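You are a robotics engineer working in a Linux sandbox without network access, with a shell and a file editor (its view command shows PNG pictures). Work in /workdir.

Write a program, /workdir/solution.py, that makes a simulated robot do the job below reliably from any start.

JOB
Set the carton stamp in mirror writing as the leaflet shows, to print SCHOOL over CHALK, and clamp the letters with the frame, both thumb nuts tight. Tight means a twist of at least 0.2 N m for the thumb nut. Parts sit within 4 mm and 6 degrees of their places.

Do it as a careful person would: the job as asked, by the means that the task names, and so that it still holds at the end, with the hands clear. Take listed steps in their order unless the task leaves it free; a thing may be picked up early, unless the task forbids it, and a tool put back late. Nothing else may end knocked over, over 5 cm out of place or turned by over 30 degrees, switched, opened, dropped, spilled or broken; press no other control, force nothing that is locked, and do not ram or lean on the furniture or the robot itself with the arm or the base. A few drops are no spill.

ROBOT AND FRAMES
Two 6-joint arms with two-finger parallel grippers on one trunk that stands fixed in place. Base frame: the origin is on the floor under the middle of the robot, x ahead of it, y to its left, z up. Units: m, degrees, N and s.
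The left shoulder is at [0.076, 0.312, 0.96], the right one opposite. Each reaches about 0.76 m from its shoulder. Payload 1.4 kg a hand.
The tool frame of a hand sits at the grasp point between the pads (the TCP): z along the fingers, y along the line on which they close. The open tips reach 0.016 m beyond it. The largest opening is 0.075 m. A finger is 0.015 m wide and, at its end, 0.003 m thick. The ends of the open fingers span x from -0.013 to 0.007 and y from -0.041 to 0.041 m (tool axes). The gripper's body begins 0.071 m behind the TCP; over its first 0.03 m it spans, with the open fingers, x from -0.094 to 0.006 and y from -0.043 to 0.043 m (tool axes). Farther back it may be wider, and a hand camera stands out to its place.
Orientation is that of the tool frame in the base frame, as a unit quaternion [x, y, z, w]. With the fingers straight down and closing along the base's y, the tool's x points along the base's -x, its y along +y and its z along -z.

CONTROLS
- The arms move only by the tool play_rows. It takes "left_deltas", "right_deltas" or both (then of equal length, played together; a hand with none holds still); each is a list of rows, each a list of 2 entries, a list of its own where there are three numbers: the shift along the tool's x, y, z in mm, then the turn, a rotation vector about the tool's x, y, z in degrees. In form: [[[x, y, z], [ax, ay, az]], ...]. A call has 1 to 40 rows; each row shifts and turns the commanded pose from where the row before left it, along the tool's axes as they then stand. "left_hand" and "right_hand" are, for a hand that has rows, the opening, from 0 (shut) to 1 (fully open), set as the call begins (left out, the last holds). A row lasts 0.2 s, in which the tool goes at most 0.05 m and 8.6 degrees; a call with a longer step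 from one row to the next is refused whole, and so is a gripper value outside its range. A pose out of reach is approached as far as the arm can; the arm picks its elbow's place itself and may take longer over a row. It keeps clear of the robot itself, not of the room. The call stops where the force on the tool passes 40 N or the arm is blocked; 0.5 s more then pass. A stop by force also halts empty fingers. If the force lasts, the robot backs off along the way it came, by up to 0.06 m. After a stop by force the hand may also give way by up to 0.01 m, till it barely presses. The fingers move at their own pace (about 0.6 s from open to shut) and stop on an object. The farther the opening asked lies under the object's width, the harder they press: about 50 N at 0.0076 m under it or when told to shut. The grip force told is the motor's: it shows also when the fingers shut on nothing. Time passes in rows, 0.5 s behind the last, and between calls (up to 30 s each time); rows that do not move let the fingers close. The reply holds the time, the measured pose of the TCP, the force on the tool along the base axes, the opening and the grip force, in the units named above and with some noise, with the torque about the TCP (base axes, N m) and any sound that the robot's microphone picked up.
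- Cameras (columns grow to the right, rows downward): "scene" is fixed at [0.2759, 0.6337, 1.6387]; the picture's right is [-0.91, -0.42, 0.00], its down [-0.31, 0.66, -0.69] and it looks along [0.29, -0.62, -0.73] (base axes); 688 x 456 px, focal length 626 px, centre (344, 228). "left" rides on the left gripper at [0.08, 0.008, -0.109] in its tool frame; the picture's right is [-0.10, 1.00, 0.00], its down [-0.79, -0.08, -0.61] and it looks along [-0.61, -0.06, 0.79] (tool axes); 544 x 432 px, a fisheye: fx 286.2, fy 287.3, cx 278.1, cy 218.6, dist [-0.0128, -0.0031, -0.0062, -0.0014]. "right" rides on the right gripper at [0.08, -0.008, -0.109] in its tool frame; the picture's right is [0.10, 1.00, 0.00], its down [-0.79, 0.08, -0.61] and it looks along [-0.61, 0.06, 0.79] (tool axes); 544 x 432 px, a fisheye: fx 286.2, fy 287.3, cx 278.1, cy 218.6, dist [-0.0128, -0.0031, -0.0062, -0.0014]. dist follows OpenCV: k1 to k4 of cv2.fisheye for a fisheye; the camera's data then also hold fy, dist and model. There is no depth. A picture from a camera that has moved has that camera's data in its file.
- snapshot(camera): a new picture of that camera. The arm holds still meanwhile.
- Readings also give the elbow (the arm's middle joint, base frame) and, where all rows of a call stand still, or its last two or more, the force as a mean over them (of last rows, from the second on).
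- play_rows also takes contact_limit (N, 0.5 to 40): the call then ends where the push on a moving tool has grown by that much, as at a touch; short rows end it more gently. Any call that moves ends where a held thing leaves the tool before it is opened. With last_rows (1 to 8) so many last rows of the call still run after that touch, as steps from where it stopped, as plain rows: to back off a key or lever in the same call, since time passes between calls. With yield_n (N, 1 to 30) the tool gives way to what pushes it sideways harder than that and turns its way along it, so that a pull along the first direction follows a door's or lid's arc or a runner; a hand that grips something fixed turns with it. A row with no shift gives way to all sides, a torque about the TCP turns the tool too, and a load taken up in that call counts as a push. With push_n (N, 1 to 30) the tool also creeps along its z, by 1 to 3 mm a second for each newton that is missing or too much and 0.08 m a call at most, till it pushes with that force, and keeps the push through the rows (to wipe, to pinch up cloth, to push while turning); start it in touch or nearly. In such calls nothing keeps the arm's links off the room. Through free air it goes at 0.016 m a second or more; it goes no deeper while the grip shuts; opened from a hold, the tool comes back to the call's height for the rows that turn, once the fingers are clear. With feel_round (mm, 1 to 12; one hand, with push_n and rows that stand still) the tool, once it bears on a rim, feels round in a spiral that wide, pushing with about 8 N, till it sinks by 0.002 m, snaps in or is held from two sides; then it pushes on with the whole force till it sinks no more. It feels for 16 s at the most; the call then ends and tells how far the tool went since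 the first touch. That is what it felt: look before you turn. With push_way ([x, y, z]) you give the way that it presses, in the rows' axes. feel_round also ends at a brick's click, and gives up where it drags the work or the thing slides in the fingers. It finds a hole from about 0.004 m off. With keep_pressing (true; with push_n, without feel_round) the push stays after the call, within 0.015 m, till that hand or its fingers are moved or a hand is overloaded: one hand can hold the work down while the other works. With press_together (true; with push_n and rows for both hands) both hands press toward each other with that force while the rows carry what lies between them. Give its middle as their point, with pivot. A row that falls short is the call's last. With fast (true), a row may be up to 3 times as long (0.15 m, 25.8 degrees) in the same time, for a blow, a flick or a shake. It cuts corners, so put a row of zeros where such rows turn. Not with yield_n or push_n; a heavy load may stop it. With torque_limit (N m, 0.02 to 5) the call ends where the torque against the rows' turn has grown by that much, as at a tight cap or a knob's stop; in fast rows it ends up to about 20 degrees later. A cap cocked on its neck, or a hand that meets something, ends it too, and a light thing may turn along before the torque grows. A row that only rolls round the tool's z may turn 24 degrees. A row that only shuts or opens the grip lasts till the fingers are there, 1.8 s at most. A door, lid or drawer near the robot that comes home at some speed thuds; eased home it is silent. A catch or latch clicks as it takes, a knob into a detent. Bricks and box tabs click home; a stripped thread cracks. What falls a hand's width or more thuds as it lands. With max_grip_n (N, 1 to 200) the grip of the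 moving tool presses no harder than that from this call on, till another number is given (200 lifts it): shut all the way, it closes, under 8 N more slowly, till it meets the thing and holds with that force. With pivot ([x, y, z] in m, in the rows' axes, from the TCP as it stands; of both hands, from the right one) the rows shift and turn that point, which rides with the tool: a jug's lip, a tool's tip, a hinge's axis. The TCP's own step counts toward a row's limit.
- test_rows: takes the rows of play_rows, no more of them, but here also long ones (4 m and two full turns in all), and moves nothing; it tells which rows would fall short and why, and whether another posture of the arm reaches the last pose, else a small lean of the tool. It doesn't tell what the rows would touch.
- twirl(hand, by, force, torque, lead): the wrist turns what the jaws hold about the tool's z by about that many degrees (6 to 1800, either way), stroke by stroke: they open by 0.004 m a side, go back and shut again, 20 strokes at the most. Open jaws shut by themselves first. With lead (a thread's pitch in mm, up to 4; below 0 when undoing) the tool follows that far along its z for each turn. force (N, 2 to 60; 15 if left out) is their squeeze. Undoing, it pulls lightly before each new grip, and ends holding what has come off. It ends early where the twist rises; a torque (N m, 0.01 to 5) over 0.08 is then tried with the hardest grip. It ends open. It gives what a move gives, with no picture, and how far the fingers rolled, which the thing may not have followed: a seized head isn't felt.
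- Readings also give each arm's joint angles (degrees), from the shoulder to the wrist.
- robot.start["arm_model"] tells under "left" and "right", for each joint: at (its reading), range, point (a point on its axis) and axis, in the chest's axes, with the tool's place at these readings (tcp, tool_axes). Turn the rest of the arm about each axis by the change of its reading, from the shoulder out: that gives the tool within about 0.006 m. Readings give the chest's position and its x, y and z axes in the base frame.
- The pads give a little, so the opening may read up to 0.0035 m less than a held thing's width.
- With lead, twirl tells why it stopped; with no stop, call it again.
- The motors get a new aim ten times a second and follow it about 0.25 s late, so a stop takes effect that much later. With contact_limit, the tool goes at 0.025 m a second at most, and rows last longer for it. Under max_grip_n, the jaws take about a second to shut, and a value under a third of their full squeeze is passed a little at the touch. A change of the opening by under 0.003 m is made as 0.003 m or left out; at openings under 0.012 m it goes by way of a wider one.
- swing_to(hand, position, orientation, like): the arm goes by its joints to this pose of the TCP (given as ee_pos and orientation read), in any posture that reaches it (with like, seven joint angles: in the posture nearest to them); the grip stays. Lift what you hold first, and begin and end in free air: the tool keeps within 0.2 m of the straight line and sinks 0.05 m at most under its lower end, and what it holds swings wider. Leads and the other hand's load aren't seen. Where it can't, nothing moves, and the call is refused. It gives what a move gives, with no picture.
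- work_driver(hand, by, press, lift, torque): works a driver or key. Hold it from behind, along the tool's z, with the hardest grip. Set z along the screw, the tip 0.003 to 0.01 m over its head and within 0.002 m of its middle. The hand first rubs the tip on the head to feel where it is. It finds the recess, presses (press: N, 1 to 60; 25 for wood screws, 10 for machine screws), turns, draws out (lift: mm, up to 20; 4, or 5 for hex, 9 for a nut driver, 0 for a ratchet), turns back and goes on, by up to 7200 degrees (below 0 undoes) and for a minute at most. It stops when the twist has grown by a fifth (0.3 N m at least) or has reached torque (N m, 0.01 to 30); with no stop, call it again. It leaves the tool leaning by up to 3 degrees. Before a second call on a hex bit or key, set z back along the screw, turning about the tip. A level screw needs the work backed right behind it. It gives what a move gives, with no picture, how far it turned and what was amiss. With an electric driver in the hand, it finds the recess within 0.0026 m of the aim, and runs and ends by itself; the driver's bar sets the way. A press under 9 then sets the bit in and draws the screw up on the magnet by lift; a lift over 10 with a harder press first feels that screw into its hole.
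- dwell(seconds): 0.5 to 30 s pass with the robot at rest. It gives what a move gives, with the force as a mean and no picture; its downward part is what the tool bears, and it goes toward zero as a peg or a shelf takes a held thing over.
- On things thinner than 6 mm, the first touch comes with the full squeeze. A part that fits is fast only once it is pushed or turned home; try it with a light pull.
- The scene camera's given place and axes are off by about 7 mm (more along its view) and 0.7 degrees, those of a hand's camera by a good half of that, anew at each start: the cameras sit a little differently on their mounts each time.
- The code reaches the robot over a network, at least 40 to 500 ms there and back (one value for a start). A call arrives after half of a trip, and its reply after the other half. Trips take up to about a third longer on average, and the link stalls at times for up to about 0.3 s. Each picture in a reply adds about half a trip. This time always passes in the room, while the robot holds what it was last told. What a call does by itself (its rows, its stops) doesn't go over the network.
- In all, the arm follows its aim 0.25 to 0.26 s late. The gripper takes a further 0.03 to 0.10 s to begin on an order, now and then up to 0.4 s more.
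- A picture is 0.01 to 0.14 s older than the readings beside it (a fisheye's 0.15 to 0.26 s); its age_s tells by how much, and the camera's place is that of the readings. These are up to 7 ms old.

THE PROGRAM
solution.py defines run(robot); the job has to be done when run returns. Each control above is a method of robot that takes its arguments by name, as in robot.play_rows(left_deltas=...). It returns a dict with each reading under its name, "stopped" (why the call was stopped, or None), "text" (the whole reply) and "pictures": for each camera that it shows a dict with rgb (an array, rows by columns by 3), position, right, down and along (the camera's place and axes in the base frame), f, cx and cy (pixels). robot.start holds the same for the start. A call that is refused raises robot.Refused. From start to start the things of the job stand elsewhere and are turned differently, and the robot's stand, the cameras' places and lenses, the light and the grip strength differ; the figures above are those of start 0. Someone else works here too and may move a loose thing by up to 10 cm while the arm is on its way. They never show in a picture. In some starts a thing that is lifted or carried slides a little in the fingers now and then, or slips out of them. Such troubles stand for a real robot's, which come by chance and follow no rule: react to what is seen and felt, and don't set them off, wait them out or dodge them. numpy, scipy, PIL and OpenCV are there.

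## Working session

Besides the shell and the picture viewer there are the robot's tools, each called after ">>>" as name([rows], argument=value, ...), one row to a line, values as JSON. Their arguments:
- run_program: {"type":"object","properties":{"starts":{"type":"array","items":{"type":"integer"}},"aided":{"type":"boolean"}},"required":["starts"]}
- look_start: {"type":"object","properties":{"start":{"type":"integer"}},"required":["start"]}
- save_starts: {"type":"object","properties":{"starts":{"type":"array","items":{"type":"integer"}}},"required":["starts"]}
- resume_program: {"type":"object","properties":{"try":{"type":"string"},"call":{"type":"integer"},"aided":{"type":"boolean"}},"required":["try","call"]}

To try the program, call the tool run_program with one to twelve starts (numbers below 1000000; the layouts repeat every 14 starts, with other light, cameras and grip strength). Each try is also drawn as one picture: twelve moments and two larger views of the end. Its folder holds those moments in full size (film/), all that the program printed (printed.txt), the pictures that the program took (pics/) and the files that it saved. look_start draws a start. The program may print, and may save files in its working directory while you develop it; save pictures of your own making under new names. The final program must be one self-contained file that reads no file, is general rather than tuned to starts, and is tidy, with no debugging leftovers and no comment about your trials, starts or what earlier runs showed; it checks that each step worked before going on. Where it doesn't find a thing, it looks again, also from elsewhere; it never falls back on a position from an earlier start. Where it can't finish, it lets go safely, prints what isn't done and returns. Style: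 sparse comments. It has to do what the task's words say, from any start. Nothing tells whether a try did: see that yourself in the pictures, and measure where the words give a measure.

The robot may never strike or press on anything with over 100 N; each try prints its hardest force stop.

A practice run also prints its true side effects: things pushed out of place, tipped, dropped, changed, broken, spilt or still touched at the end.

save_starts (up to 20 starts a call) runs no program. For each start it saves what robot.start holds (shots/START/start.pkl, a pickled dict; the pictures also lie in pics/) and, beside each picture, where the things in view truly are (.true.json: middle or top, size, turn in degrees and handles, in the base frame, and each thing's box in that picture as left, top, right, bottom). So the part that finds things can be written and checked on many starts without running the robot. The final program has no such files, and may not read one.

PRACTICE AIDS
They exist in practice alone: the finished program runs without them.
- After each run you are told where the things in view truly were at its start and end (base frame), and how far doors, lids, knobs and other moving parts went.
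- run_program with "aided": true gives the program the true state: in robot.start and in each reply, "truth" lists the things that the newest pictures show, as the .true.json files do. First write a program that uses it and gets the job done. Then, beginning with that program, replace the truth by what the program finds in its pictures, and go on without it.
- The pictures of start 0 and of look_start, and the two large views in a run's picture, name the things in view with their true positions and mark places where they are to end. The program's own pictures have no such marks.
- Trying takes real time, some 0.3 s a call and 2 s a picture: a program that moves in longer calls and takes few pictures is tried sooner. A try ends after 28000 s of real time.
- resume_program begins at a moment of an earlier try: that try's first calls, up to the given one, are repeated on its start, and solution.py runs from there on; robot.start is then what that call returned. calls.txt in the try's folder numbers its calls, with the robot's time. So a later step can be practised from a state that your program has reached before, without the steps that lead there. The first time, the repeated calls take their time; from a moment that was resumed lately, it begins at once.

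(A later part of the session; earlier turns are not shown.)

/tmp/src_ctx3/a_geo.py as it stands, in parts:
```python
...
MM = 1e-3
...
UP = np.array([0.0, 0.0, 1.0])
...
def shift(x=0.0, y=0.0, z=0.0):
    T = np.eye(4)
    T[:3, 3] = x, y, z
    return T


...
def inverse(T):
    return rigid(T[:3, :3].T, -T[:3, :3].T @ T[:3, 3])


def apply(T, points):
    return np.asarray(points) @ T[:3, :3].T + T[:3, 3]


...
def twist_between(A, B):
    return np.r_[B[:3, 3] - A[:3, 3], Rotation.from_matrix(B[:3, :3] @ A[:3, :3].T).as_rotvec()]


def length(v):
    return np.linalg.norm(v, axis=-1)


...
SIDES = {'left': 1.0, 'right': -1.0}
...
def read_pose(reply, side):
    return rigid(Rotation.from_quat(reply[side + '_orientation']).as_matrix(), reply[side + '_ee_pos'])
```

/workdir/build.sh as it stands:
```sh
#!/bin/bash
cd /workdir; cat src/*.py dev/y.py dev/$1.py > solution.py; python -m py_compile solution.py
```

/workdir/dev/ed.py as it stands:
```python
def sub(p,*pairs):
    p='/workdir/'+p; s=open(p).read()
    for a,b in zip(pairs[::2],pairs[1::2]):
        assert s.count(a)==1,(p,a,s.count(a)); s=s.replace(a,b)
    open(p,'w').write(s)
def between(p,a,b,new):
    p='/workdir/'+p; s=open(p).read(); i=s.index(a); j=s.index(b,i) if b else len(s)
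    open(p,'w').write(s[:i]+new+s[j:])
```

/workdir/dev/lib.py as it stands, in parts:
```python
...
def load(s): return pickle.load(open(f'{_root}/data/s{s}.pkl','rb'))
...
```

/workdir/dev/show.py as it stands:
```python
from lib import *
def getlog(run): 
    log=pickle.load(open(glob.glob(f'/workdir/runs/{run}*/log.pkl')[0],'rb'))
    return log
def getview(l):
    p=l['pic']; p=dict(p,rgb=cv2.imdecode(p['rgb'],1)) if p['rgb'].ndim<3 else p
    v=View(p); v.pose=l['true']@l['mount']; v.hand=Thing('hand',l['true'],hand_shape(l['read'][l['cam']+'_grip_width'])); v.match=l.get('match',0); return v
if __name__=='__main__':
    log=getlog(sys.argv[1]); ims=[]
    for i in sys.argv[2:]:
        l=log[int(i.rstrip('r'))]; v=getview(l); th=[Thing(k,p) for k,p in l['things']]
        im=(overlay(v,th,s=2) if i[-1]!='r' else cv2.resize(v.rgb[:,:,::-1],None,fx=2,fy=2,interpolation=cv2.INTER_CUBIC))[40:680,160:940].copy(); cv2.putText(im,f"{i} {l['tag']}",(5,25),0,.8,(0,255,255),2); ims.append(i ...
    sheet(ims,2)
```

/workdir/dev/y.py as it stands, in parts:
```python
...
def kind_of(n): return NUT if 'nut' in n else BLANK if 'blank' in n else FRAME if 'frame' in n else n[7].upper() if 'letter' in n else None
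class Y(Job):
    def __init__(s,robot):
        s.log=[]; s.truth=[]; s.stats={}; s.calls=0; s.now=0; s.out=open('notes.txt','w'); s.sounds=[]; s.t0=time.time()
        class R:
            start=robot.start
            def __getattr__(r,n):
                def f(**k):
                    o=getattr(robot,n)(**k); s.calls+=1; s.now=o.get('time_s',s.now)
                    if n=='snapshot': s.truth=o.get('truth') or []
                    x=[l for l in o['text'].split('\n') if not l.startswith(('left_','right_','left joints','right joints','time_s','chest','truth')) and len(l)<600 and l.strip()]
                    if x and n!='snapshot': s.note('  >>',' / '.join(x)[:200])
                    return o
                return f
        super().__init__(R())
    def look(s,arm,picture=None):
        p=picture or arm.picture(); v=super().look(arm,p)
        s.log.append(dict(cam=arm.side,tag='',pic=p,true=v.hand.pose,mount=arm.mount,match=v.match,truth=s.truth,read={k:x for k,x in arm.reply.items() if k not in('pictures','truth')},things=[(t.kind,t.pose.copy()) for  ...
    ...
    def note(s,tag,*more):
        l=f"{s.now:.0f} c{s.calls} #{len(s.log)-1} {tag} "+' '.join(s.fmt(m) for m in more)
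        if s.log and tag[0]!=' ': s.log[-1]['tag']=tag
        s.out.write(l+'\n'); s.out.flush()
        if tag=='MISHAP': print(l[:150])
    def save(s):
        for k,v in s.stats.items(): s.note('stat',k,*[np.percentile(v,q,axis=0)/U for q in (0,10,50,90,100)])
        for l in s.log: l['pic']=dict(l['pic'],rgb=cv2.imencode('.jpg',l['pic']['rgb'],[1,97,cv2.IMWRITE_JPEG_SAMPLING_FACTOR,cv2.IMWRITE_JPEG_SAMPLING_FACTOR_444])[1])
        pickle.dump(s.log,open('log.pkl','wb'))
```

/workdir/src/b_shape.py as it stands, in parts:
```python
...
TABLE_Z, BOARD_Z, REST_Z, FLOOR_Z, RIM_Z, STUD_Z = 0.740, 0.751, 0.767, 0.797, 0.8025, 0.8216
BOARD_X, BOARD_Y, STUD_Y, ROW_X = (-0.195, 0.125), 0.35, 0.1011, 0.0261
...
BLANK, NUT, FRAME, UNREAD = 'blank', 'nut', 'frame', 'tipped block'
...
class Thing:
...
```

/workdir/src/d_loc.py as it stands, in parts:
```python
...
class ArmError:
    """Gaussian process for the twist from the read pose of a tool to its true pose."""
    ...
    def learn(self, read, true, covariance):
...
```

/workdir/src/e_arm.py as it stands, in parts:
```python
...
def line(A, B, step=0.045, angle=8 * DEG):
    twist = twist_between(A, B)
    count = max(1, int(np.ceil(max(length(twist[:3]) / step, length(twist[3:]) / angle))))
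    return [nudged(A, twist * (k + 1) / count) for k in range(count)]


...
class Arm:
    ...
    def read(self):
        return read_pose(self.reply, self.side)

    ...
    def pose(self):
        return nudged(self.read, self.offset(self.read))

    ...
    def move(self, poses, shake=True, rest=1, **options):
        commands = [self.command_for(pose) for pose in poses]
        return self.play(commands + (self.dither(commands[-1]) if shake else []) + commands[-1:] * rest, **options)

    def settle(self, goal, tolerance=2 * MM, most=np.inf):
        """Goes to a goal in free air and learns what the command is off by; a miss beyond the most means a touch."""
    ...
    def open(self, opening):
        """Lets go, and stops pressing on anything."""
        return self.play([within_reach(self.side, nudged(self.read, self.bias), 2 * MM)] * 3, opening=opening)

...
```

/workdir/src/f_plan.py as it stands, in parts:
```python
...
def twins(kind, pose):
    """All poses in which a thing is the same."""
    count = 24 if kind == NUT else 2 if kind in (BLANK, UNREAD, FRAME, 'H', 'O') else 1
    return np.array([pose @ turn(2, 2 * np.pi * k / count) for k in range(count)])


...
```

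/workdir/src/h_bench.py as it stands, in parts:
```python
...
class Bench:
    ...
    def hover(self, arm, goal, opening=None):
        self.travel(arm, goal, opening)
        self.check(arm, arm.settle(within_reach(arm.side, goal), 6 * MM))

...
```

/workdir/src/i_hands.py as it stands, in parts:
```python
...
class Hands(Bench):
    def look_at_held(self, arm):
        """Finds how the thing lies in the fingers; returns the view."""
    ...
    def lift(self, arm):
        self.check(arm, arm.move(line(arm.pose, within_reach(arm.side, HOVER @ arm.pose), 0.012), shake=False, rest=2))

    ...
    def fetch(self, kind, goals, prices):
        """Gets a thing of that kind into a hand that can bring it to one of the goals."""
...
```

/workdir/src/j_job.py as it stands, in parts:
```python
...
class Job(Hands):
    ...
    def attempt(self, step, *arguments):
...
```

```bash
cd /workdir && grep -n -i -E "nut|MISHAP|stroke|arc" runs/021_start3/notes.txt | cut -c1-190 | sed -n 1,80p
```

```text
6:46 c24 #19 found nut m0.74 e42 (-149,-333,759) y0 t0
7:46 c24 #19 found nut m0.82 e53 (-82,389,749) y-0 t0
64:348 c143 #43 MISHAP the O does not sit in its place
142:823 c349 #86 plan nut m0.82 e53 (-82,389,749) y-0 t0 left True 0.05
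143:835 c353 #87 pick nut m0.79 e26 (-82,388,748) y90 t1 [0.5 -0.9 -0.6 0.2 0.8 0.7] 0.56
145:846 c358 #88 held nut m0.66 e16 (-2,103,851) y60 t1 [0.4 0.1 1.3 -0.5 0.2 0.3] 0.54
146:855 c362 #88 arc left 16 40.00
147:861 c365 #89 nut nut m0.23 e-9 (0,101,823) y-0 t1 5.33 [0.4 -0.4 -1.1 0.7 -0.4 0.0] 0.58
148:861 c365 #89 MISHAP the nut is not on its stud
149:882 c373 #92 inspect nut m0.59 e36 (11,96,822) y161 t49
150:882 c373 #92 found nut m0.59 e36 (11,96,822) y161 t49
151:882 c373 #92 plan nut m0.59 e36 (11,96,822) y161 t49 left False 2.42
152:905 c378 #93 pick nut m0.63 e19 (10,95,821) y-112 t48 [-0.6 -1.0 -0.4 -0.6 -1.1 1.2] 0.55
153:908 c379 #93 MISHAP the left arm stopped: something is in the way
154:910 c380 #93 plan nut m0.59 e36 (10,95,821) y-112 t48 left False 2.54
155:917 c384 #94 pick nut m0.59 e14 (10,95,822) y-112 t48 [-0.4 -0.4 0.5 0.3 0.4 -0.2] 0.56
157:928 c389 #95 held nut m0.64 e17 (-115,195,796) y-60 t21 [-1.4 0.2 0.5 0.0 -2.0 -0.2] 0.65
158:949 c399 #99 inspect nut m0.51 e22 (-120,192,759) y-0 t0
159:949 c399 #99 plan nut m0.74 e42 (-149,-333,759) y0 t0 right True 0.22
160:970 c404 #100 pick nut m0.72 e22 (-149,-333,759) y136 t0 [-0.3 -0.6 0.6 0.1 0.2 0.7] 0.76
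162:983 c409 #101 held nut m0.62 e16 (-1,102,846) y120 t1 [-1.0 0.0 1.6 -0.1 -0.9 0.0] 0.58
163:997 c415 #101 arc left 16 40.00
164:1009 c419 #102 nut nut m0.65 e18 (-1,102,824) y-0 t1 5.81 [-0.6 0.6 -0.6 0.3 -0.5 0.0] 0.61
165:1018 c422 #102 stroke 0 24.30 15 0.05 0.01 False [0.9 1.2 0.9 0.7 -0.2 0.6]
166:1031 c427 #102 stroke 1 23.00 15 0.08 0.05 False [0.9 1.0 4.4 0.4 -0.3 0.7]
167:1046 c433 #102 stroke 2 24.60 15 -0.02 0.01 False [0.9 1.0 -0.0 0.6 -0.2 0.7]
168:1061 c439 #102 stroke 3 24.60 15 0.08 0.03 False [0.1 2.7 -0.3 1.0 -0.2 0.9]
169:1067 c442 #103 nut nut m0.66 e19 (-1,102,823) y-0 t0 4.90 [-0.9 1.2 0.4 0.3 -0.2 -0.0] 0.63
170:1074 c445 #103 stroke 4 23.00 15 0.11 0.07 False [0.9 1.7 1.8 0.5 -0.4 0.8]
171:1088 c450 #103 stroke 5 24.60 15 0.20 0.12 False [1.0 2.0 1.8 0.6 -0.2 0.9]
172:1103 c456 #103 stroke 6 24.30 15 0.10 0.04 False [1.2 2.1 0.2 0.8 -0.4 0.7]
173:1120 c463 #103 stroke 7 23.00 15 0.06 0.03 False [1.0 1.4 0.8 0.6 -0.1 0.6]
174:1126 c466 #104 nut nut m0.65 e18 (-1,102,821) y0 t0 3.08 [-1.2 1.3 -0.5 0.2 0.2 0.0] 0.53
175:1134 c469 #104 stroke 8 24.60 15 0.12 0.04 False [1.0 4.3 -0.1 1.3 -0.2 0.7]
176:1152 c476 #104 stroke 9 24.60 15 0.06 0.01 False [0.9 2.9 1.3 1.3 -0.4 0.7]
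177:1165 c481 #104 stroke 10 23.00 15 0.12 0.06 False [0.2 3.4 1.3 0.9 -0.4 1.1]
178:1178 c486 #104 stroke 11 24.60 15 0.11 0.05 False [0.7 2.3 1.2 0.7 -0.2 0.9]
179:1183 c489 #105 nut nut m0.67 e20 (-1,102,820) y0 t0 1.84 [-1.0 1.0 0.1 -0.3 -0.2 -0.0] 0.57
180:1191 c492 #105 stroke 12 24.30 15 0.09 0.03 False [1.0 2.7 0.5 1.0 -0.3 0.9]
181:1206 c498 #105 stroke 13 23.00 15 0.08 0.06 False [0.4 2.6 1.5 0.8 -0.3 1.0]
182:1219 c503 #105 stroke 14 24.60 15 0.13 0.08 False [0.8 2.7 -0.3 0.7 -0.3 1.1]
183:1232 c508 #105 stroke 15 24.30 15 0.11 0.05 False [1.0 3.2 1.9 0.7 -0.4 0.5]
184:1238 c511 #106 nut nut m0.72 e23 (-1,102,818) y0 t0 0.18 [-1.0 1.4 -0.3 -0.1 0.4 0.0] 0.56
185:1251 c516 #106 stroke 16 23.00 15 0.11 0.06 False [0.9 2.0 5.5 0.5 -0.3 0.9]
186:1258 c519 #106 MISHAP the left arm stopped: something is in the way
187:1275 c526 #109 inspect nut m0.40 e2 (-120,196,758) y0 t0
190:1325 c547 #119 found nut m0.69 e73 (-121,194,759) y0 t0
191:1325 c547 #119 arc left 16 40.00
192:1345 c551 #120 nut nut m0.75 e24 (-1,103,818) y0 t0 0.17 [-1.1 1.4 0.2 -0.3 -0.0 0.0] 0.62
193:1356 c555 #120 stroke 0 24.60 15 0.16 0.09 False [1.1 2.4 0.0 0.9 -0.2 1.3]
195:1368 c560 #120 stroke 1 24.30 6 -0.03 -0.03 True [1.2 0.9 -1.0 0.0 -0.5 0.3]
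197:1388 c573 #120 stroke 2 23.40 3 0.52 0.50 True [1.7 2.2 -0.1 -0.2 -1.0 -0.6]
198:1391 c576 #121 nut nut m0.68 e18 (-0,102,817) y0 t1 -0.39 [-0.3 0.6 -0.4 -0.9 -1.0 -0.0] 0.56
199:1391 c576 #121 plan nut m0.69 e73 (-121,194,759) y0 t0 right True 0.10
200:1407 c581 #122 pick nut m0.73 e23 (-120,192,759) y135 t1 [0.7 -1.4 -0.3 -1.1 1.0 0.1] 0.79
202:1420 c587 #123 held nut m0.66 e19 (-1,-99,854) y105 t2 [-1.0 0.1 -0.5 -0.3 -2.1 0.1] 0.71
203:1428 c591 #123 arc right 16 35.00
204:1434 c594 #124 nut nut m0.19 e-11 (1,-101,822) y-0 t1 4.74 [1.1 -0.3 -1.7 1.0 0.3 0.0] 0.62
205:1434 c594 #124 MISHAP the nut is not on its stud
206:1447 c601 #127 inspect nut m0.53 e26 (10,-98,822) y38 t49
217:1585 c643 #146 MISHAP the left arm stopped: the pose is out of reach
218:1603 c651 #149 inspect nut m0.50 e20 (10,-99,822) y-34 t50
224:1701 c685 #165 inspect nut m0.14 e-23 (-58,-161,755) y25 t40
226:1723 c691 #168 inspect nut m0.35 e-7 (-198,-346,751) y-100 t47
228:1750 c698 #171 inspect nut m0.26 e-24 (-187,359,751) y18 t123
231:1762 c699 #171 MISHAP the left arm stopped: the pose is out of reach
232:1781 c707 #174 inspect nut m0.50 e20 (11,-99,821) y-43 t49
239:1875 c738 #188 MISHAP the right arm stopped: the pose is out of reach
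240:1888 c745 #191 inspect nut m0.52 e24 (11,-100,821) y34 t50
245:1966 c772 #203 MISHAP the right arm stopped: the pose is out of reach
246:1980 c779 #206 inspect nut m0.58 e35 (9,-98,822) y-44 t50
247:1980 c779 #206 found nut m0.58 e35 (9,-98,822) y-44 t50
248:1980 c779 #206 plan nut m0.58 e35 (9,-98,822) y-44 t50 right False 1.90
249:1998 c783 #207 pick nut m0.53 e9 (9,-99,822) y102 t50 [-0.2 -1.0 -0.7 0.2 -0.3 -1.6] 0.69
251:2012 c789 #208 held nut m0.56 e11 (-161,-150,797) y60 t8 [-4.0 -0.8 -1.0 0.8 -7.9 -1.4] 0.62
252:2018 c793 #209 found nut m0.73 e23 (-164,-146,758) y1 t0
253:2018 c793 #209 plan nut m0.73 e23 (-164,-146,758) y1 t0 right True 0.03
254:2023 c796 #210 pick nut m0.76 e24 (-164,-147,758) y60 t1 [0.2 -0.6 -0.4 0.3 0.7 -0.4] 0.56
256:2034 c801 #211 held nut m0.69 e17 (0,-101,853) y105 t1 [-0.4 -0.0 1.5 0.0 -0.9 -0.0] 0.62
257:2045 c806 #211 arc right 16 35.00
```

```bash
cd /workdir && cat dev/lib.py | head -60; ls runs/021_start3 runs/021_start3/pics | head -30; sed -n 345,375p runs/021_start3/calls.txt | cut -c1-220
```

```text
import glob,os,sys,pickle,time
_root=os.path.dirname(os.path.dirname(os.path.abspath(__file__)))
for _f in sorted(glob.glob(_root+'/src/*.py')): exec(compile(open(_f).read(),_f,'exec'))
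np.set_printoptions(precision=2,suppress=True,linewidth=170)
def load(s): return pickle.load(open(f'{_root}/data/s{s}.pkl','rb'))
def kind_of(n): return NUT if 'nut' in n else BLANK if 'blank' in n else FRAME if 'frame' in n else n[7].upper() if 'letter' in n else None
def overlay(view,things,others=(),s=2,crop=None):
    im=cv2.resize(np.ascontiguousarray(view.rgb[:,:,::-1]),None,fx=s,fy=s,interpolation=cv2.INTER_CUBIC)
    S=Sight(view,things,others)
    if len(S.points):
        px,n=S.layout(np.eye(4)); o=S.measure(px,n,1.5)
        for u,e in zip(px,o):
            cv2.circle(im,tuple(np.int32((u+.5)*s*16-8).tolist()),16 if s<4 else 24,(0,255,0) if abs(e)<0.8 else (0,0,255),-1,cv2.LINE_AA,4)
    if crop is not None:
        c=np.int32(view.project(np.array(crop[0]))*s); r=crop[1]*s
        im=cv2.copyMakeBorder(im,r,r,r,r,0); c=np.clip(c,0,np.array(im.shape[1::-1])-2*r); im=im[c[1]:c[1]+2*r,c[0]:c[0]+2*r]
    return im
def sheet(ims,cols,out='a'):
    ims=list(ims)
    while len(ims)%cols: ims.append(np.zeros_like(ims[0]))
    cv2.imwrite(f'{_root}/tmp/{out}.png',np.vstack([np.hstack(ims[i:i+cols]) for i in range(0,len(ims),cols)]))
runs/021_start3:
calls.txt
film
film.png
log.pkl
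notes.txt
pics
printed.txt
solution.py

runs/021_start3/pics:
000_left.json
000_left.png
000_right.json
000_right.png
000_scene.json
000_scene.png
003_scene.json
003_scene.png
006_left.json
006_left.png
008_left.json
008_left.png
011_left.json
011_left.png
013_left.json
013_left.png
016_left.json
016_left.png
020_right.json
345 818.0 s play_rows
346 820.4 s play_rows
347 821.6 s play_rows
348 823.4 s play_rows
349 823.4 s snapshot
350 829.4 s play_rows
351 833.0 s play_rows
352 835.4 s play_rows
353 835.4 s snapshot
354 838.8 s play_rows
355 840.2 s play_rows
356 843.8 s play_rows
357 846.1 s play_rows
358 846.2 s snapshot
359 848.9 s play_rows
360 851.9 s play_rows
361 853.1 s play_rows
362 854.8 s play_rows
363 858.7 s play_rows
364 861.0 s play_rows
365 861.1 s snapshot
366 863.1 s play_rows
367 867.7 s play_rows
368 867.8 s snapshot
369 871.8 s play_rows
370 871.9 s snapshot
371 876.8 s play_rows
372 882.0 s play_rows
373 882.0 s snapshot
374 895.6 s play_rows
375 900.0 s play_rows
```

```bash
cd /workdir && cat > dev/q.py <<'E'
from show import *
log=getlog('021_start3')
for i in (86,87,88,89,101,102,123,124,211):
    l=log[i]; st=[p for k,p in l['things'] if k=='station'][0]
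    print(i,l['tag'],l['cam'],'hand',(apply(inverse(st),l['true'][:3,3])*1e3).round(1),'z',l['true'][:3,2].round(2),'y',l['true'][:3,1].round(2))
    for t in l['truth']:
        if 'nut' in t['name'] or 'frame' in t['name'] or 'mount' in t['name']: print('   ',{k:v for k,v in t.items() if k not in('box',)})
print(st)
E
cd dev && OMP_NUM_THREADS=1 python q.py | cut -c1-260
```

```text
86 plan right hand [  1.5 -93.2 851.2] z [ 0.03  0.65 -0.76] y [-1.    0.01 -0.02]
    {'name': 'clamp frame', 'centre': [0.554, -0.021, 0.807], 'size': [0.236, 0.104, 0.008], 'yaw': -90.0, 'tilt': 0, 'foot_top_z': [0.803, 0.811]}
    {'name': 'thumb nut', 'centre': [0.473, 0.368, 0.747], 'size': [0.026, 0.026, 0.015], 'yaw': 19.0, 'tilt': 0, 'foot_top_z': [0.74, 0.755]}
    {'name': 'thumb nut', 'centre': [0.406, -0.353, 0.758], 'size': [0.026, 0.026, 0.015], 'yaw': 58.0, 'tilt': 0, 'foot_top_z': [0.751, 0.766]}
    {'name': 'carton stamp mount', 'centre': [0.554, -0.02, 0.787], 'size': [0.236, 0.104, 0.071], 'yaw': -90.0, 'tilt': 0, 'foot_top_z': [0.751, 0.822]}
87 shut left hand [-88.8 389.7 799.2] z [ 0.5  -0.01 -0.87] y [ 0.01  1.   -0.  ]
    {'name': 'clamp frame', 'centre': [0.554, -0.021, 0.807], 'size': [0.236, 0.104, 0.008], 'yaw': -90.0, 'tilt': 0, 'foot_top_z': [0.803, 0.811]}
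    {'name': 'thumb nut', 'centre': [0.473, 0.368, 0.747], 'size': [0.026, 0.026, 0.015], 'yaw': 19.0, 'tilt': 0, 'foot_top_z': [0.74, 0.755]}
    {'name': 'thumb nut', 'centre': [0.406, -0.353, 0.758], 'size': [0.026, 0.026, 0.015], 'yaw': 58.0, 'tilt': 0, 'foot_top_z': [0.751, 0.766]}
88 arc left hand [ -9.1 106.8 863.6] z [ 0.43 -0.25 -0.87] y [0.5  0.86 0.  ]
    {'name': 'clamp frame', 'centre': [0.554, -0.021, 0.807], 'size': [0.236, 0.104, 0.008], 'yaw': -90.0, 'tilt': 0, 'foot_top_z': [0.803, 0.811]}
    {'name': 'thumb nut', 'centre': [0.554, 0.081, 0.85], 'size': [0.026, 0.026, 0.015], 'yaw': -8.0, 'tilt': 1, 'foot_top_z': [0.842, 0.858]}
    {'name': 'thumb nut', 'centre': [0.406, -0.353, 0.758], 'size': [0.026, 0.026, 0.015], 'yaw': 58.0, 'tilt': 0, 'foot_top_z': [0.751, 0.766]}
    {'name': 'carton stamp mount', 'centre': [0.554, -0.02, 0.787], 'size': [0.236, 0.104, 0.071], 'yaw': -90.0, 'tilt': 0, 'foot_top_z': [0.751, 0.822]}
89 MISHAP left hand [ -6.9  96.4 871.1] z [ 0.5   0.41 -0.76] y [-0.64  0.77 -0.01]
    {'name': 'clamp frame', 'centre': [0.554, -0.021, 0.807], 'size': [0.236, 0.104, 0.008], 'yaw': -90.0, 'tilt': 0, 'foot_top_z': [0.803, 0.811]}
    {'name': 'thumb nut', 'centre': [0.565, 0.075, 0.822], 'size': [0.026, 0.026, 0.015], 'yaw': 7.0, 'tilt': 49, 'foot_top_z': [0.805, 0.84]}
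    {'name': 'thumb nut', 'centre': [0.406, -0.353, 0.758], 'size': [0.026, 0.026, 0.015], 'yaw': 58.0, 'tilt': 0, 'foot_top_z': [0.751, 0.766]}
    {'name': 'carton stamp mount', 'centre': [0.554, -0.02, 0.787], 'size': [0.236, 0.104, 0.071], 'yaw': -90.0, 'tilt': 0, 'foot_top_z': [0.751, 0.822]}
101 arc right hand [ -9.7  96.8 856.7] z [ 0.53  0.29 -0.8 ] y [-0.49  0.87 -0.01]
    {'name': 'clamp frame', 'centre': [0.554, -0.021, 0.807], 'size': [0.236, 0.104, 0.008], 'yaw': -90.0, 'tilt': 0, 'foot_top_z': [0.803, 0.811]}
    {'name': 'thumb nut', 'centre': [0.436, 0.171, 0.758], 'size': [0.026, 0.026, 0.015], 'yaw': 50.0, 'tilt': 0, 'foot_top_z': [0.751, 0.766]}
    {'name': 'thumb nut', 'centre': [0.553, 0.079, 0.847], 'size': [0.026, 0.026, 0.015], 'yaw': 43.0, 'tilt': 1, 'foot_top_z': [0.839, 0.854]}
    {'name': 'carton stamp mount', 'centre': [0.554, -0.02, 0.787], 'size': [0.236, 0.104, 0.071], 'yaw': -90.0, 'tilt': 0, 'foot_top_z': [0.751, 0.822]}
102 stroke left hand [ -7.9  95.4 872.7] z [ 0.5   0.41 -0.76] y [-0.64  0.77 -0.01]
    {'name': 'clamp frame', 'centre': [0.555, -0.021, 0.807], 'size': [0.236, 0.104, 0.008], 'yaw': -90.0, 'tilt': 0, 'foot_top_z': [0.803, 0.811]}
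    {'name': 'thumb nut', 'centre': [0.436, 0.171, 0.758], 'size': [0.026, 0.026, 0.015], 'yaw': 50.0, 'tilt': 0, 'foot_top_z': [0.751, 0.766]}
    {'name': 'thumb nut', 'centre': [0.554, 0.081, 0.824], 'size': [0.026, 0.026, 0.015], 'yaw': 51.0, 'tilt': 0, 'foot_top_z': [0.817, 0.832]}
    {'name': 'carton stamp mount', 'centre': [0.555, -0.02, 0.787], 'size': [0.236, 0.104, 0.071], 'yaw': -90.0, 'tilt': 0, 'foot_top_z': [0.751, 0.822]}
123 arc right hand [  -9.2 -101.1  863.5] z [ 0.59  0.15 -0.8 ] y [-0.26  0.97 -0.  ]
    {'name': 'clamp frame', 'centre': [0.556, -0.021, 0.807], 'size': [0.236, 0.104, 0.008], 'yaw': -91.0, 'tilt': 0, 'foot_top_z': [0.803, 0.811]}
    {'name': 'thumb nut', 'centre': [0.555, -0.12, 0.855], 'size': [0.026, 0.026, 0.015], 'yaw': 20.0, 'tilt': 1, 'foot_top_z': [0.847, 0.862]}
    {'name': 'thumb nut', 'centre': [0.556, 0.081, 0.818], 'size': [0.026, 0.026, 0.015], 'yaw': -5.0, 'tilt': 0, 'foot_top_z': [0.811, 0.826]}
    {'name': 'carton stamp mount', 'centre': [0.555, -0.02, 0.787], 'size': [0.236, 0.104, 0.071], 'yaw': -91.0, 'tilt': 0, 'foot_top_z': [0.751, 0.822]}
124 MISHAP right hand [  -1.6 -108.9  872.1] z [ 0.11  0.57 -0.82] y [-0.98  0.17 -0.02]
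    {'name': 'clamp frame', 'centre': [0.556, -0.021, 0.807], 'size': [0.236, 0.104, 0.008], 'yaw': -91.0, 'tilt': 0, 'foot_top_z': [0.803, 0.811]}
    {'name': 'thumb nut', 'centre': [0.566, -0.119, 0.822], 'size': [0.026, 0.026, 0.015], 'yaw': 44.0, 'tilt': 50, 'foot_top_z': [0.805, 0.84]}
    {'name': 'thumb nut', 'centre': [0.556, 0.081, 0.818], 'size': [0.026, 0.026, 0.015], 'yaw': -5.0, 'tilt': 0, 'foot_top_z': [0.811, 0.826]}
    {'name': 'carton stamp mount', 'centre': [0.555, -0.02, 0.787], 'size': [0.236, 0.104, 0.071], 'yaw': -91.0, 'tilt': 0, 'foot_top_z': [0.751, 0.822]}
211 arc right hand [  -7.8 -102.7  865.7] z [ 0.48  0.12 -0.87] y [-0.25  0.97 -0.  ]
    {'name': 'clamp frame', 'centre': [0.556, -0.021, 0.807], 'size': [0.236, 0.104, 0.008], 'yaw': -91.0, 'tilt': 0, 'foot_top_z': [0.803, 0.811]}
    {'name': 'thumb nut', 'centre': [0.558, -0.122, 0.853], 'size': [0.026, 0.026, 0.015], 'yaw': 37.0, 'tilt': 1, 'foot_top_z': [0.845, 0.861]}
    {'name': 'thumb nut', 'centre': [0.556, 0.081, 0.818], 'size': [0.026, 0.026, 0.015], 'yaw': -5.0, 'tilt': 0, 'foot_top_z': [0.811, 0.826]}
    {'name': 'carton stamp mount', 'centre': [0.555, -0.02, 0.787], 'size': [0.236, 0.104, 0.071], 'yaw': -91.0, 'tilt': 0, 'foot_top_z': [0.751, 0.822]}
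[[ 1.    0.    0.    0.56]
 [-0.    1.    0.   -0.02]
 [ 0.    0.    1.    0.  ]
 [ 0.    0.    0.    1.  ]]
```

```bash
cd /workdir && exec 2>&1; python - <<'E'
exec(open('/workdir/dev/ed.py').read())
sub('dev/y.py',"""                    if n=='snapshot': s.truth=o.get('truth') or []
""","""                    s.truth=o.get('truth') or s.truth
""",
"""    def save(s):
""","""    def attempt(s,step,*a):
        s.note('STEP',step.__name__,*a)
        st=dict(station=s.station,frame=s.frame,things=s.things,done=s.done,busy=s.busy and s.busy.side,arms={k:{n:getattr(x,n) for n in('command','bias','mount','fix')}|dict(seen=x.error.seen,solved=x.error.solved) for k,x in s.arms.items()})
        T=lambda t:(t.kind,t.pose.copy(),t in s.done); st['things']=[T(t) for t in s.things]; st['station']=s.station.pose; st['frame']=s.frame.pose; del st['done']
        s.states[s.calls]=pickle.dumps(st)
        return super().attempt(step,*a)
    def restore(s,run,call):
        import glob
        st=pickle.loads(pickle.load(open(glob.glob(f'/workdir/runs/{run}*/states.pkl')[0],'rb'))[call])
        s.station=Thing('station',st['station']); s.things=[Thing(k,p) for k,p,_ in st['things']]; s.done=[t for t,x in zip(s.things,st['things']) if x[2]]
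        s.frame=next((t for t in s.things if t.kind==FRAME),Thing(FRAME,st['frame'])); s.busy=s.arms.get(st['busy']); s.calls=call
        for k,x in s.arms.items():
            d=st['arms'][k]; x.error.seen,x.error.solved=d.pop('seen'),d.pop('solved'); x.__dict__.update(d)
    def true(s,kind,near):
        c=[t for t in s.truth if kind_of(t['name'])==kind]; m=[t['centre'] for t in s.truth if 'mount' in t['name']]
        if not c or not m: return '?'
        o=np.array(m[0])*(1,1,0); n=apply(inverse(s.station.pose),near); t=min(c,key=lambda t:length(t['centre']-o-n))
        return 'TRUE(%.0f,%.0f,%.0f) t%d'%(*((t['centre']-o)*1e3),t['tilt'])
    def save(s):
        pickle.dump(s.states,open('states.pkl','wb'))
""",
"s.log=[]; s.truth=[];","s.log=[]; s.states={}; s.truth=[];",
"""            start=robot.start
""","""            start=dict(robot.start)
            if not {'left','right'}<=set(start.get('pictures') or {}): start['pictures']=pickle.load(open('/workdir/data/s3.pkl','rb'))['pictures']
""")
E
python - <<'E'
import pickle
d=pickle.load(open('/workdir/data/s3.pkl','rb')); print(type(d), list(d)[:30] if isinstance(d,dict) else len(d))
E
cat > dev/mkstate.py <<'E'
from show import *
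run,idx,call=sys.argv[1],int(sys.argv[2]),int(sys.argv[3])
log=getlog(run); arms={}
for side in SIDES:
    e=ArmError(side)
    for l in log[10:idx+1]:
        if l['cam']==side and l['match']>0.4:
            e.learn(read_pose(l['read'],side),l['true'],np.diag([1e-6]*3+[2e-5]*3)); last=l
    r=read_pose(last['read'],side)
    arms[side]=dict(mount=last['mount'],seen=e.seen,solved=e.solved,fix=(r,np.zeros(6)))
l=log[idx]; st=[p for k,p in l['things'] if k=='station'][0]
th=[(k,p,k==FRAME or (p[2,3]>.79)) for k,p in l['things'] if k!='station']
print([(k,d) for k,p,d in th])
S=dict(station=st,frame=[p for k,p,_ in th if k==FRAME][0],things=th,busy=l['cam'],arms=arms)
pickle.dump({call:pickle.dumps(S)},open(glob.glob(f'/workdir/runs/{run}*')[0]+'/states.pkl','wb'))
E
cd dev; python mkstate.py 021_start3 86 348; grep -n "plan nut\|sits frame" ../runs/021_start8/notes.txt | head -3
```

```text
<class 'list'> 12
[('nut', np.False_), ('E', np.False_), ('H', np.True_), ('L', np.True_), ('L', np.True_), ('O', np.True_), ('H', np.True_), ('C', np.True_), ('R', np.False_), ('blank', np.True_), ('S', np.True_), ('C', np.True_), ('O', np.True_), ('A', np.True_), ('K', np.True_), ('frame', True), ('nut', np.False_)]
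160:977 c403 #106 sits frame m0.47 e10 (-0,-0,807) y-0 t0 [0.2 -0.1 0.8 -0.0 -0.0 -0.3] 0.55
161:977 c403 #106 plan nut m0.78 e70 (-60,345,759) y0 t0 left True 0.06
186:1241 c499 #142 plan nut m0.60 e39 (11,100,822) y139 t47 right False 2.55
```

```bash
cd /workdir && ls shots | head -40 | tr '\n' ' '; sed -i "s#pickle.load(open('/workdir/data/s3.pkl','rb'))\['pictures'\]#pickle.load(open('/workdir/shots/100/start.pkl','rb'))['pictures']#" dev/y.py
cat > dev/e20.py <<'E'
def run(robot):
    j=Y(robot)
    try:
        j.restore('021_start3',348)
        for end in (1,-1):
            top = j.station.pose @ shift(0, end * STUD_Y, STUD_Z - 5 * MM)
            arm, target = j.fetch(NUT, twins(NUT, top), np.zeros(24))
            nut = arm.held
            hand=lambda h: shift(z=h * MM) @ target @ inverse(arm.grip)
            def rep(tag,look=True):
                a=twist_between(target,arm.pose@arm.grip)
                if look: j.look_at_held(arm)
                j.note(tag,'dead',a,'seen',twist_between(target,arm.pose@arm.grip),j.true(NUT,top[:3,3]),np.array(arm.reply[arm.side+'_force']))
            j.hover(arm, hand(30)); rep('h30')
            arm.settle(hand(11), most=10 * MM); rep('h11')
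            for h in (7,4,1,-2,-5):
                arm.move([hand(h)]); rep(f'h{h}')
            nut.pose = arm.pose @ arm.grip; arm.held=None
            arm.open(arm.opening+.02); j.look(arm); j.note('open',j.true(NUT,top[:3,3]))
            j.lift(arm); j.look(arm); j.note('lifted',j.true(NUT,top[:3,3])); j.done.append(nut)
    except Exception: print(traceback.format_exc()[-900:])
    finally: j.save()
E
./build.sh e20
```

```text
0 1 10 100 101 102 103 104 105 106 107 108 109 11 110 111 112 113 114 115 116 117 118 119 12 13 2 3 4 5 6 7 8 9 
```

>>> resume_program(try="021_start3", call=348, aided=true)

```text
start 3: the program ran to its end; ended at 915 s after 53 calls; force stops 0; side effects: none; picture: runs/022_start3/film.png
truly, at the start (base frame, m): letter s block middle [0.588, -0.271, 0.766], turned -8.0 degrees; letter c block middle [0.532, 0.303, 0.766], turned -7.0 degrees; letter h block middle [0.651, -0.189, 0.766], turned 48.0 degrees; letter o block middle [0.487, 0.32, 0.766], turned 27.0 degrees; letter o block middle [0.408, -0.201, 0.766], turned 9.0 degrees; letter l block middle [0.447, 0.201, 0.766], turned -86.0 degrees; letter c block middle [0.631, 0.225, 0.766], turned -159.0 degrees; letter h block middle [0.637, -0.261, 0.766], turned -20.0 degrees; letter a block middle [0.566, -0.362, 0.766], turned 38.0 degrees; letter l block middle [0.517, 0.37, 0.755], turned -21.0 degrees; letter k block middle [0.606, 0.313, 0.766], turned 96.0 degrees; blank block middle [0.483, 0.252, 0.764], turned 82.0 degrees; clamp frame middle [0.42, -0.02, 0.771], turned -90.0 degrees; thumb nut middle [0.473, 0.368, 0.747], turned 19.0 degrees; thumb nut middle [0.406, -0.353, 0.758], turned 58.0 degrees; letter e block middle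 [0.49, -0.26, 0.766], turned -90.0 degrees
truly, at the end (base frame, m): letter s block middle [0.581, -0.07, 0.812], turned -90.0 degrees; letter c block middle [0.529, -0.07, 0.812], turned -90.0 degrees; letter h block middle [0.581, -0.031, 0.812], turned 90.0 degrees; letter o block middle [0.581, 0.009, 0.812], turned -90.0 degrees; letter o block middle [0.581, -0.011, 0.812], turned 90.0 degrees; letter l block middle [0.581, 0.03, 0.812], turned -90.0 degrees; letter c block middle [0.581, -0.051, 0.812], turned -90.0 degrees; letter h block middle [0.529, -0.05, 0.812], turned 90.0 degrees; letter a block middle [0.529, -0.03, 0.812], turned -90.0 degrees; letter l block middle [0.529, -0.01, 0.812], turned -90.0 degrees; letter k block middle [0.529, 0.01, 0.812], turned -90.0 degrees; blank block middle [0.529, 0.03, 0.81], turned -90.0 degrees; clamp frame middle [0.554, -0.021, 0.807], turned -90.0 degrees; thumb nut middle [0.565, 0.075, 0.822], turned 6.0 degrees; thumb nut middle [0.561, -0.112, 0.823], turned 5.0 degrees; carton stamp mount middle [0.555, -0.02, 0.787], turned -90.0 degrees
```

```bash
cd /workdir && grep -v " held " runs/022_start3/notes.txt | cut -c1-200
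```

```text
0 c348 #-1 plan nut m0.00 e0 (-82,389,749) y-0 t0 left True 0.05
835 c352 #0 pick nut m0.81 e27 (-82,389,748) y90 t1 [0.4 -0.6 -0.6 0.4 0.9 0.9] 0.54
840 c354 #0 shut 23.00 [-0.7 -0.7 0.8 0.1 -0.1 0.3]
846 c357 #1 h30 dead [-0.8 2.6 26.5 0.5 0.3 -0.2] seen [-2.5 3.7 27.0 0.9 1.2 -0.3] TRUE(1,102,849) t1 [-3 1 -1]
849 c359 #2 h11 dead [0.5 0.3 11.0 -0.0 0.2 0.0] seen [0.5 1.1 11.3 -0.2 -0.1 0.2] TRUE(4,99,833) t1 [-0 -1 0]
851 c361 #3 h7 dead [0.8 0.2 7.9 -0.1 -0.4 0.0] seen [2.1 -0.9 7.1 -0.1 -0.7 0.0] TRUE(4,98,830) t1 [-5 2 -2]
854 c363 #4 h4 dead [1.1 0.0 6.8 -0.2 -0.6 0.1] seen [1.5 0.5 6.9 -0.1 -0.3 0.2] TRUE(3,100,830) t1 [-3 2 -0]
857 c365 #5 h1 dead [2.8 0.1 6.8 -0.3 -0.7 0.2] seen [3.1 -0.6 6.7 -0.5 -1.1 0.1] TRUE(4,99,830) t1 [-4 0 -0]
860 c367 #6 h-2 dead [5.5 -1.6 6.9 -0.5 -1.3 0.0] seen [4.6 -1.1 7.4 -0.1 -0.8 0.1] TRUE(7,99,830) t2 [-2 2 0]
862 c369 #7 h-5 dead [4.8 -1.3 7.2 -0.5 -1.4 0.3] seen [4.5 -0.4 7.5 -0.3 -1.4 0.3] TRUE(7,98,830) t2 [-4 1 2]
864 c371 #8 open TRUE(11,95,822) t50
866 c373 #9 lifted TRUE(11,95,822) t50
866 c373 #9 plan nut m0.00 e0 (-149,-333,759) y0 t0 right True 0.03
879 c378 #10 pick nut m0.78 e25 (-149,-333,759) y135 t0 [0.0 -0.3 -0.0 0.1 -0.2 0.1] 0.77
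887 c381 #10 shut 24.00 [0.5 -0.8 1.1 -0.0 0.0 0.2]
895 c385 #11 h30 dead [-0.6 -1.4 30.4 -0.1 0.0 0.1] seen [-0.3 -0.6 30.2 -0.3 -0.5 -0.0] TRUE(-1,-102,854) t0 [-4 -0 -0]
898 c387 #12 h11 dead [0.9 -0.3 10.1 -0.1 -0.1 0.1] seen [0.6 -0.6 9.9 -0.2 0.3 0.0] TRUE(1,-102,834) t0 [1 1 -1]
901 c389 #13 h7 dead [-0.9 0.3 8.0 0.2 0.1 -0.1] seen [-1.4 0.7 8.3 0.1 0.0 -0.0] TRUE(-1,-101,832) t1 [-2 -0 -1]
903 c391 #14 h4 dead [0.4 0.3 6.2 0.3 -0.0 -0.1] seen [0.1 -0.3 6.4 0.4 0.1 -0.3] TRUE(1,-102,830) t1 [1 -0 -1]
906 c393 #15 h1 dead [3.2 2.8 5.6 0.7 -0.9 0.1] seen [2.8 3.0 6.1 0.2 0.1 0.2] TRUE(3,-98,830) t1 [-2 -1 1]
909 c395 #16 h-2 dead [3.3 2.5 6.1 0.6 -1.0 0.1] seen [3.6 2.8 6.4 0.6 -1.6 0.2] TRUE(3,-98,830) t2 [-3 -1 1]
912 c397 #17 h-5 dead [4.3 3.7 6.2 0.8 -1.3 0.0] seen [4.9 4.0 5.8 0.9 -1.3 -0.0] TRUE(4,-98,830) t2 [-0 -0 2]
913 c399 #18 open TRUE(6,-92,823) t52
915 c401 #19 lifted TRUE(6,-92,823) t52
915 c401 #19 stat travel [-2.1 -2.7 1.5 -0.3 -1.1 -0.4] [-1.2 -1.5 1.8 -0.1 -1.1 -0.3] [1.2 1.0 3.8 0.4 -0.5 0.2] [4.2 2.6 9.2 1.0 -0.3 0.4] [5.0 2.7 9.6 1.2 -0.2 0.5]
```

```bash
cd /workdir && cat > dev/e20.py <<'E'
def run(robot):
    j=Y(robot)
    try:
        j.restore('021_start3',348)
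        for end in (1,-1):
            top = j.station.pose @ shift(0, end * STUD_Y, STUD_Z - 5 * MM)
            arm, target = j.fetch(NUT, twins(NUT, top), np.zeros(24))
            nut = arm.held
            hand=lambda h: shift(z=h * MM) @ target @ inverse(arm.grip)
            def rep(tag,look=True):
                a=twist_between(target,arm.pose@arm.grip)
                if look: j.look_at_held(arm)
                j.note(tag,'dead',a,'seen',twist_between(target,arm.pose@arm.grip),j.true(NUT,top[:3,3]),np.array(arm.reply[arm.side+'_force']))
            j.hover(arm, hand(30)); rep('h30')
            for k,(n,w) in enumerate(((5,4),(8,4),(5,6),(3,3))):
                if k: arm.move(line(arm.pose,shift(z=.02)@arm.pose,.005),shake=False)
                arm.settle(hand(13), most=10 * MM); rep('h13')
                arm.settle(hand(9), most=10 * MM); rep('h9')
                way=arm.pose[:3,:3].T@-UP
                arm.reply=j.robot.play_rows(**{arm.side+'_deltas':[[[0,0,0],[0,0,0]]]*5},push_n=n,feel_round=w,push_way=way.tolist()); arm.command=arm.read
                rep(f'felt {n} {w}')
            nut.pose = arm.pose @ arm.grip; arm.held=None
            arm.open(arm.opening+.02); j.look(arm); j.note('open',j.true(NUT,top[:3,3]))
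            j.lift(arm); j.look(arm); j.note('lifted',j.true(NUT,top[:3,3])); j.done.append(nut)
    except Exception: print(traceback.format_exc()[-900:])
    finally: j.save()
E
sed -i "s#' / '.join(x)\[:200\]#' / '.join(x)[:400]#" dev/y.py
./build.sh e20
```

```text
(no output)
```

>>> resume_program(try="021_start3", call=348, aided=true)

```text
start 3: the program ran to its end; ended at 973 s after 53 calls; force stops 0; side effects: none; picture: runs/023_start3/film.png
truly, at the start (base frame, m): letter s block middle [0.588, -0.271, 0.766], turned -8.0 degrees; letter c block middle [0.532, 0.303, 0.766], turned -7.0 degrees; letter h block middle [0.651, -0.189, 0.766], turned 48.0 degrees; letter o block middle [0.487, 0.32, 0.766], turned 27.0 degrees; letter o block middle [0.408, -0.201, 0.766], turned 9.0 degrees; letter l block middle [0.447, 0.201, 0.766], turned -86.0 degrees; letter c block middle [0.631, 0.225, 0.766], turned -159.0 degrees; letter h block middle [0.637, -0.261, 0.766], turned -20.0 degrees; letter a block middle [0.566, -0.362, 0.766], turned 38.0 degrees; letter l block middle [0.517, 0.37, 0.755], turned -21.0 degrees; letter k block middle [0.606, 0.313, 0.766], turned 96.0 degrees; blank block middle [0.483, 0.252, 0.764], turned 82.0 degrees; clamp frame middle [0.42, -0.02, 0.771], turned -90.0 degrees; thumb nut middle [0.473, 0.368, 0.747], turned 19.0 degrees; thumb nut middle [0.406, -0.353, 0.758], turned 58.0 degrees; letter e block middle [0.49, -0.26, 0.766], turned -90.0 degrees
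truly, at the end (base frame, m): letter s block middle [0.58, -0.07, 0.812], turned -90.0 degrees; letter c block middle [0.529, -0.069, 0.812], turned -90.0 degrees; letter h block middle [0.581, -0.03, 0.812], turned 90.0 degrees; letter o block middle [0.581, 0.009, 0.812], turned -90.0 degrees; letter o block middle [0.581, -0.01, 0.812], turned 90.0 degrees; letter l block middle [0.581, 0.03, 0.812], turned -90.0 degrees; letter c block middle [0.58, -0.05, 0.812], turned -90.0 degrees; letter h block middle [0.529, -0.049, 0.812], turned 90.0 degrees; letter a block middle [0.529, -0.029, 0.812], turned -90.0 degrees; letter l block middle [0.529, -0.01, 0.812], turned -90.0 degrees; letter k block middle [0.529, 0.01, 0.812], turned -90.0 degrees; blank block middle [0.529, 0.03, 0.81], turned -90.0 degrees; clamp frame middle [0.555, -0.021, 0.807], turned -90.0 degrees; thumb nut middle [0.555, 0.081, 0.824], turned -14.0 degrees; thumb nut middle [0.406, -0.353, 0.758], turned 58.0 degrees; letter e block middle [0.49, -0.26, 0.766], turned -90.0 degrees
n fetch
    arm = self.pick(thing, step)
  File "solution.py", line 1401, in pick
    self.hover(arm, HOVER @ thing.pose @ step.grasp, step.width + play)
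    ~~~~~~~~~~^^^^^^^^^^^^^^^^^^^^^^^^^^^^^^^^^^^^^^^^^^^^^^^^^^^^^^^^^
  File "solution.py", line 1161, in hover
    self.travel(arm, goal, opening)
    ~~~~~~~~~~~^^^^^^^^^^^^^^^^^^^^
  File "solution.py", line 1151, in travel
    self.park()
    ~~~~~~~~~^^
  File "solution.py", line 1166, in park
    self.travel(self.busy, self.busy.home)
    ~~~~~~~~~~~^^^^^^^^^^^^^^^^^^^^^^^^^^^
  File "solution.py", line 1157, in travel
    self.check(arm, arm.move(path, shake=False, rest=2, opening=opening))
    ~~~~~~~~~~^^^^^^^^^^^^^^^^^^^^^^^^^^^^^^^^^^^^^^^^^^^^^^^^^^^^^^^^^^^
  File "solution.py", line 1147, in check
    raise Mishap(f'the {arm.side} arm stopped: {stopped}')
<run_path>.Mishap: the left arm stopped: the pose is out of reach
```

```bash
cd /workdir && grep -v " held " runs/023_start3/notes.txt | cut -c1-300
```

```text
0 c348 #-1 plan nut m0.00 e0 (-82,389,749) y-0 t0 left True 0.05
835 c352 #0 pick nut m0.78 e25 (-82,389,748) y90 t1 [0.6 -0.7 -0.5 -0.2 1.0 0.7] 0.56
840 c354 #0 shut 23.00 [-1.4 -0.7 0.7 0.2 0.0 -0.1]
846 c357 #1 h30 dead [-0.4 2.2 28.6 0.4 0.2 -0.1] seen [-0.4 3.4 29.0 1.3 0.5 0.0] TRUE(2,102,851) t1 [-4 2 -1]
853 c361 #2 h13 dead [0.3 -1.2 14.5 0.0 -0.1 0.0] seen [-0.1 -2.5 14.3 -0.0 -0.0 -0.1] TRUE(2,97,837) t1 [-1 0 -1]
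861 c365 #3 h9 dead [-0.4 0.4 8.1 0.1 0.1 0.0] seen [-1.0 0.7 8.2 0.1 0.4 0.1] TRUE(2,100,831) t1 [2 -0 -0]
879 c366 #3   >> the left tool went since the first touch: [-0.0001, -0.0002, -0.0005]
879 c367 #4 felt 5 4 dead [3.2 -0.3 6.1 -3.6 -8.3 -0.3] seen [4.6 -1.9 7.5 -3.7 -8.9 -0.4] TRUE(5,99,831) t10 [-1 -0 8]
888 c372 #5 h13 dead [-5.5 2.3 6.4 0.5 1.4 0.1] seen [-4.9 2.5 6.4 0.1 0.9 0.1] TRUE(-4,103,830) t1 [-1 -0 4]
896 c376 #6 h9 dead [-2.8 1.4 6.1 0.1 2.1 0.0] seen [-1.6 1.5 6.0 0.3 2.1 0.1] TRUE(-1,102,830) t2 [-2 0 6]
901 c378 #7 felt 8 4 dead [1.4 1.0 0.8 -0.2 1.1 0.1] seen [-0.4 1.3 1.3 0.3 0.3 -0.0] TRUE(1,101,824) t0 [-0 -2 -1]
906 c381 #8 h13 dead [17.3 -9.6 28.2 -1.9 -3.0 -0.7] seen [17.2 -9.3 28.0 -1.8 -2.9 -0.5] TRUE(18,91,851) t4 [1 0 -1]
909 c383 #9 h9 dead [18.9 -9.4 26.3 -2.1 -3.6 -0.5] seen [19.2 -9.4 26.1 -2.1 -3.3 -0.6] TRUE(19,91,849) t4 [1 1 -0]
930 c384 #9   >> the left tool went since the first touch: [-0.0023, 0.0001, -0.0007]
930 c385 #10 felt 5 6 dead [26.5 -11.5 -3.5 -6.6 -13.5 -0.6] seen [26.2 -12.5 -2.6 -7.2 -14.6 -0.7] TRUE(25,87,820) t16 [1 -0 3]
940 c390 #11 h13 dead [-2.2 1.1 0.6 0.7 2.7 -0.0] seen [-2.0 2.4 1.4 -0.2 -0.2 -0.0] TRUE(-1,101,824) t0 [0 -0 2]
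948 c394 #12 h9 dead [-1.6 2.2 1.1 0.9 2.3 0.1] seen [-1.9 2.9 1.6 0.5 2.2 -0.1] TRUE(0,101,824) t1 [-4 2 1]
965 c395 #12   >> the left tool went since the first touch: [-0.0001, -0.0001, -0.0003]
965 c396 #13 felt 3 3 dead [-2.1 3.5 1.2 0.1 1.7 0.1] seen [-1.4 2.7 1.4 0.1 1.8 0.2] TRUE(0,101,824) t0 [0 1 5]
967 c398 #14 open TRUE(0,101,824) t0
969 c400 #15 lifted TRUE(0,101,824) t0
969 c400 #15 plan nut m0.00 e0 (-149,-333,759) y0 t0 right True 0.03
973 c401 #15   >> left hand out of reach, approached as far as the arm can: row 16 (row 16: joint 4 at its end (1 is at the shoulder); short by 0.011 m and 1.0 degrees)
973 c401 #15 stat travel [-1.2 0.9 1.2 0.1 -1.0 -0.4] [-0.9 1.1 1.4 0.2 -0.8 -0.3] [0.1 2.1 2.2 0.6 -0.1 0.2] [2.5 2.9 4.4 1.1 0.0 0.7] [3.1 3.1 5.0 1.2 0.1 0.8]
```

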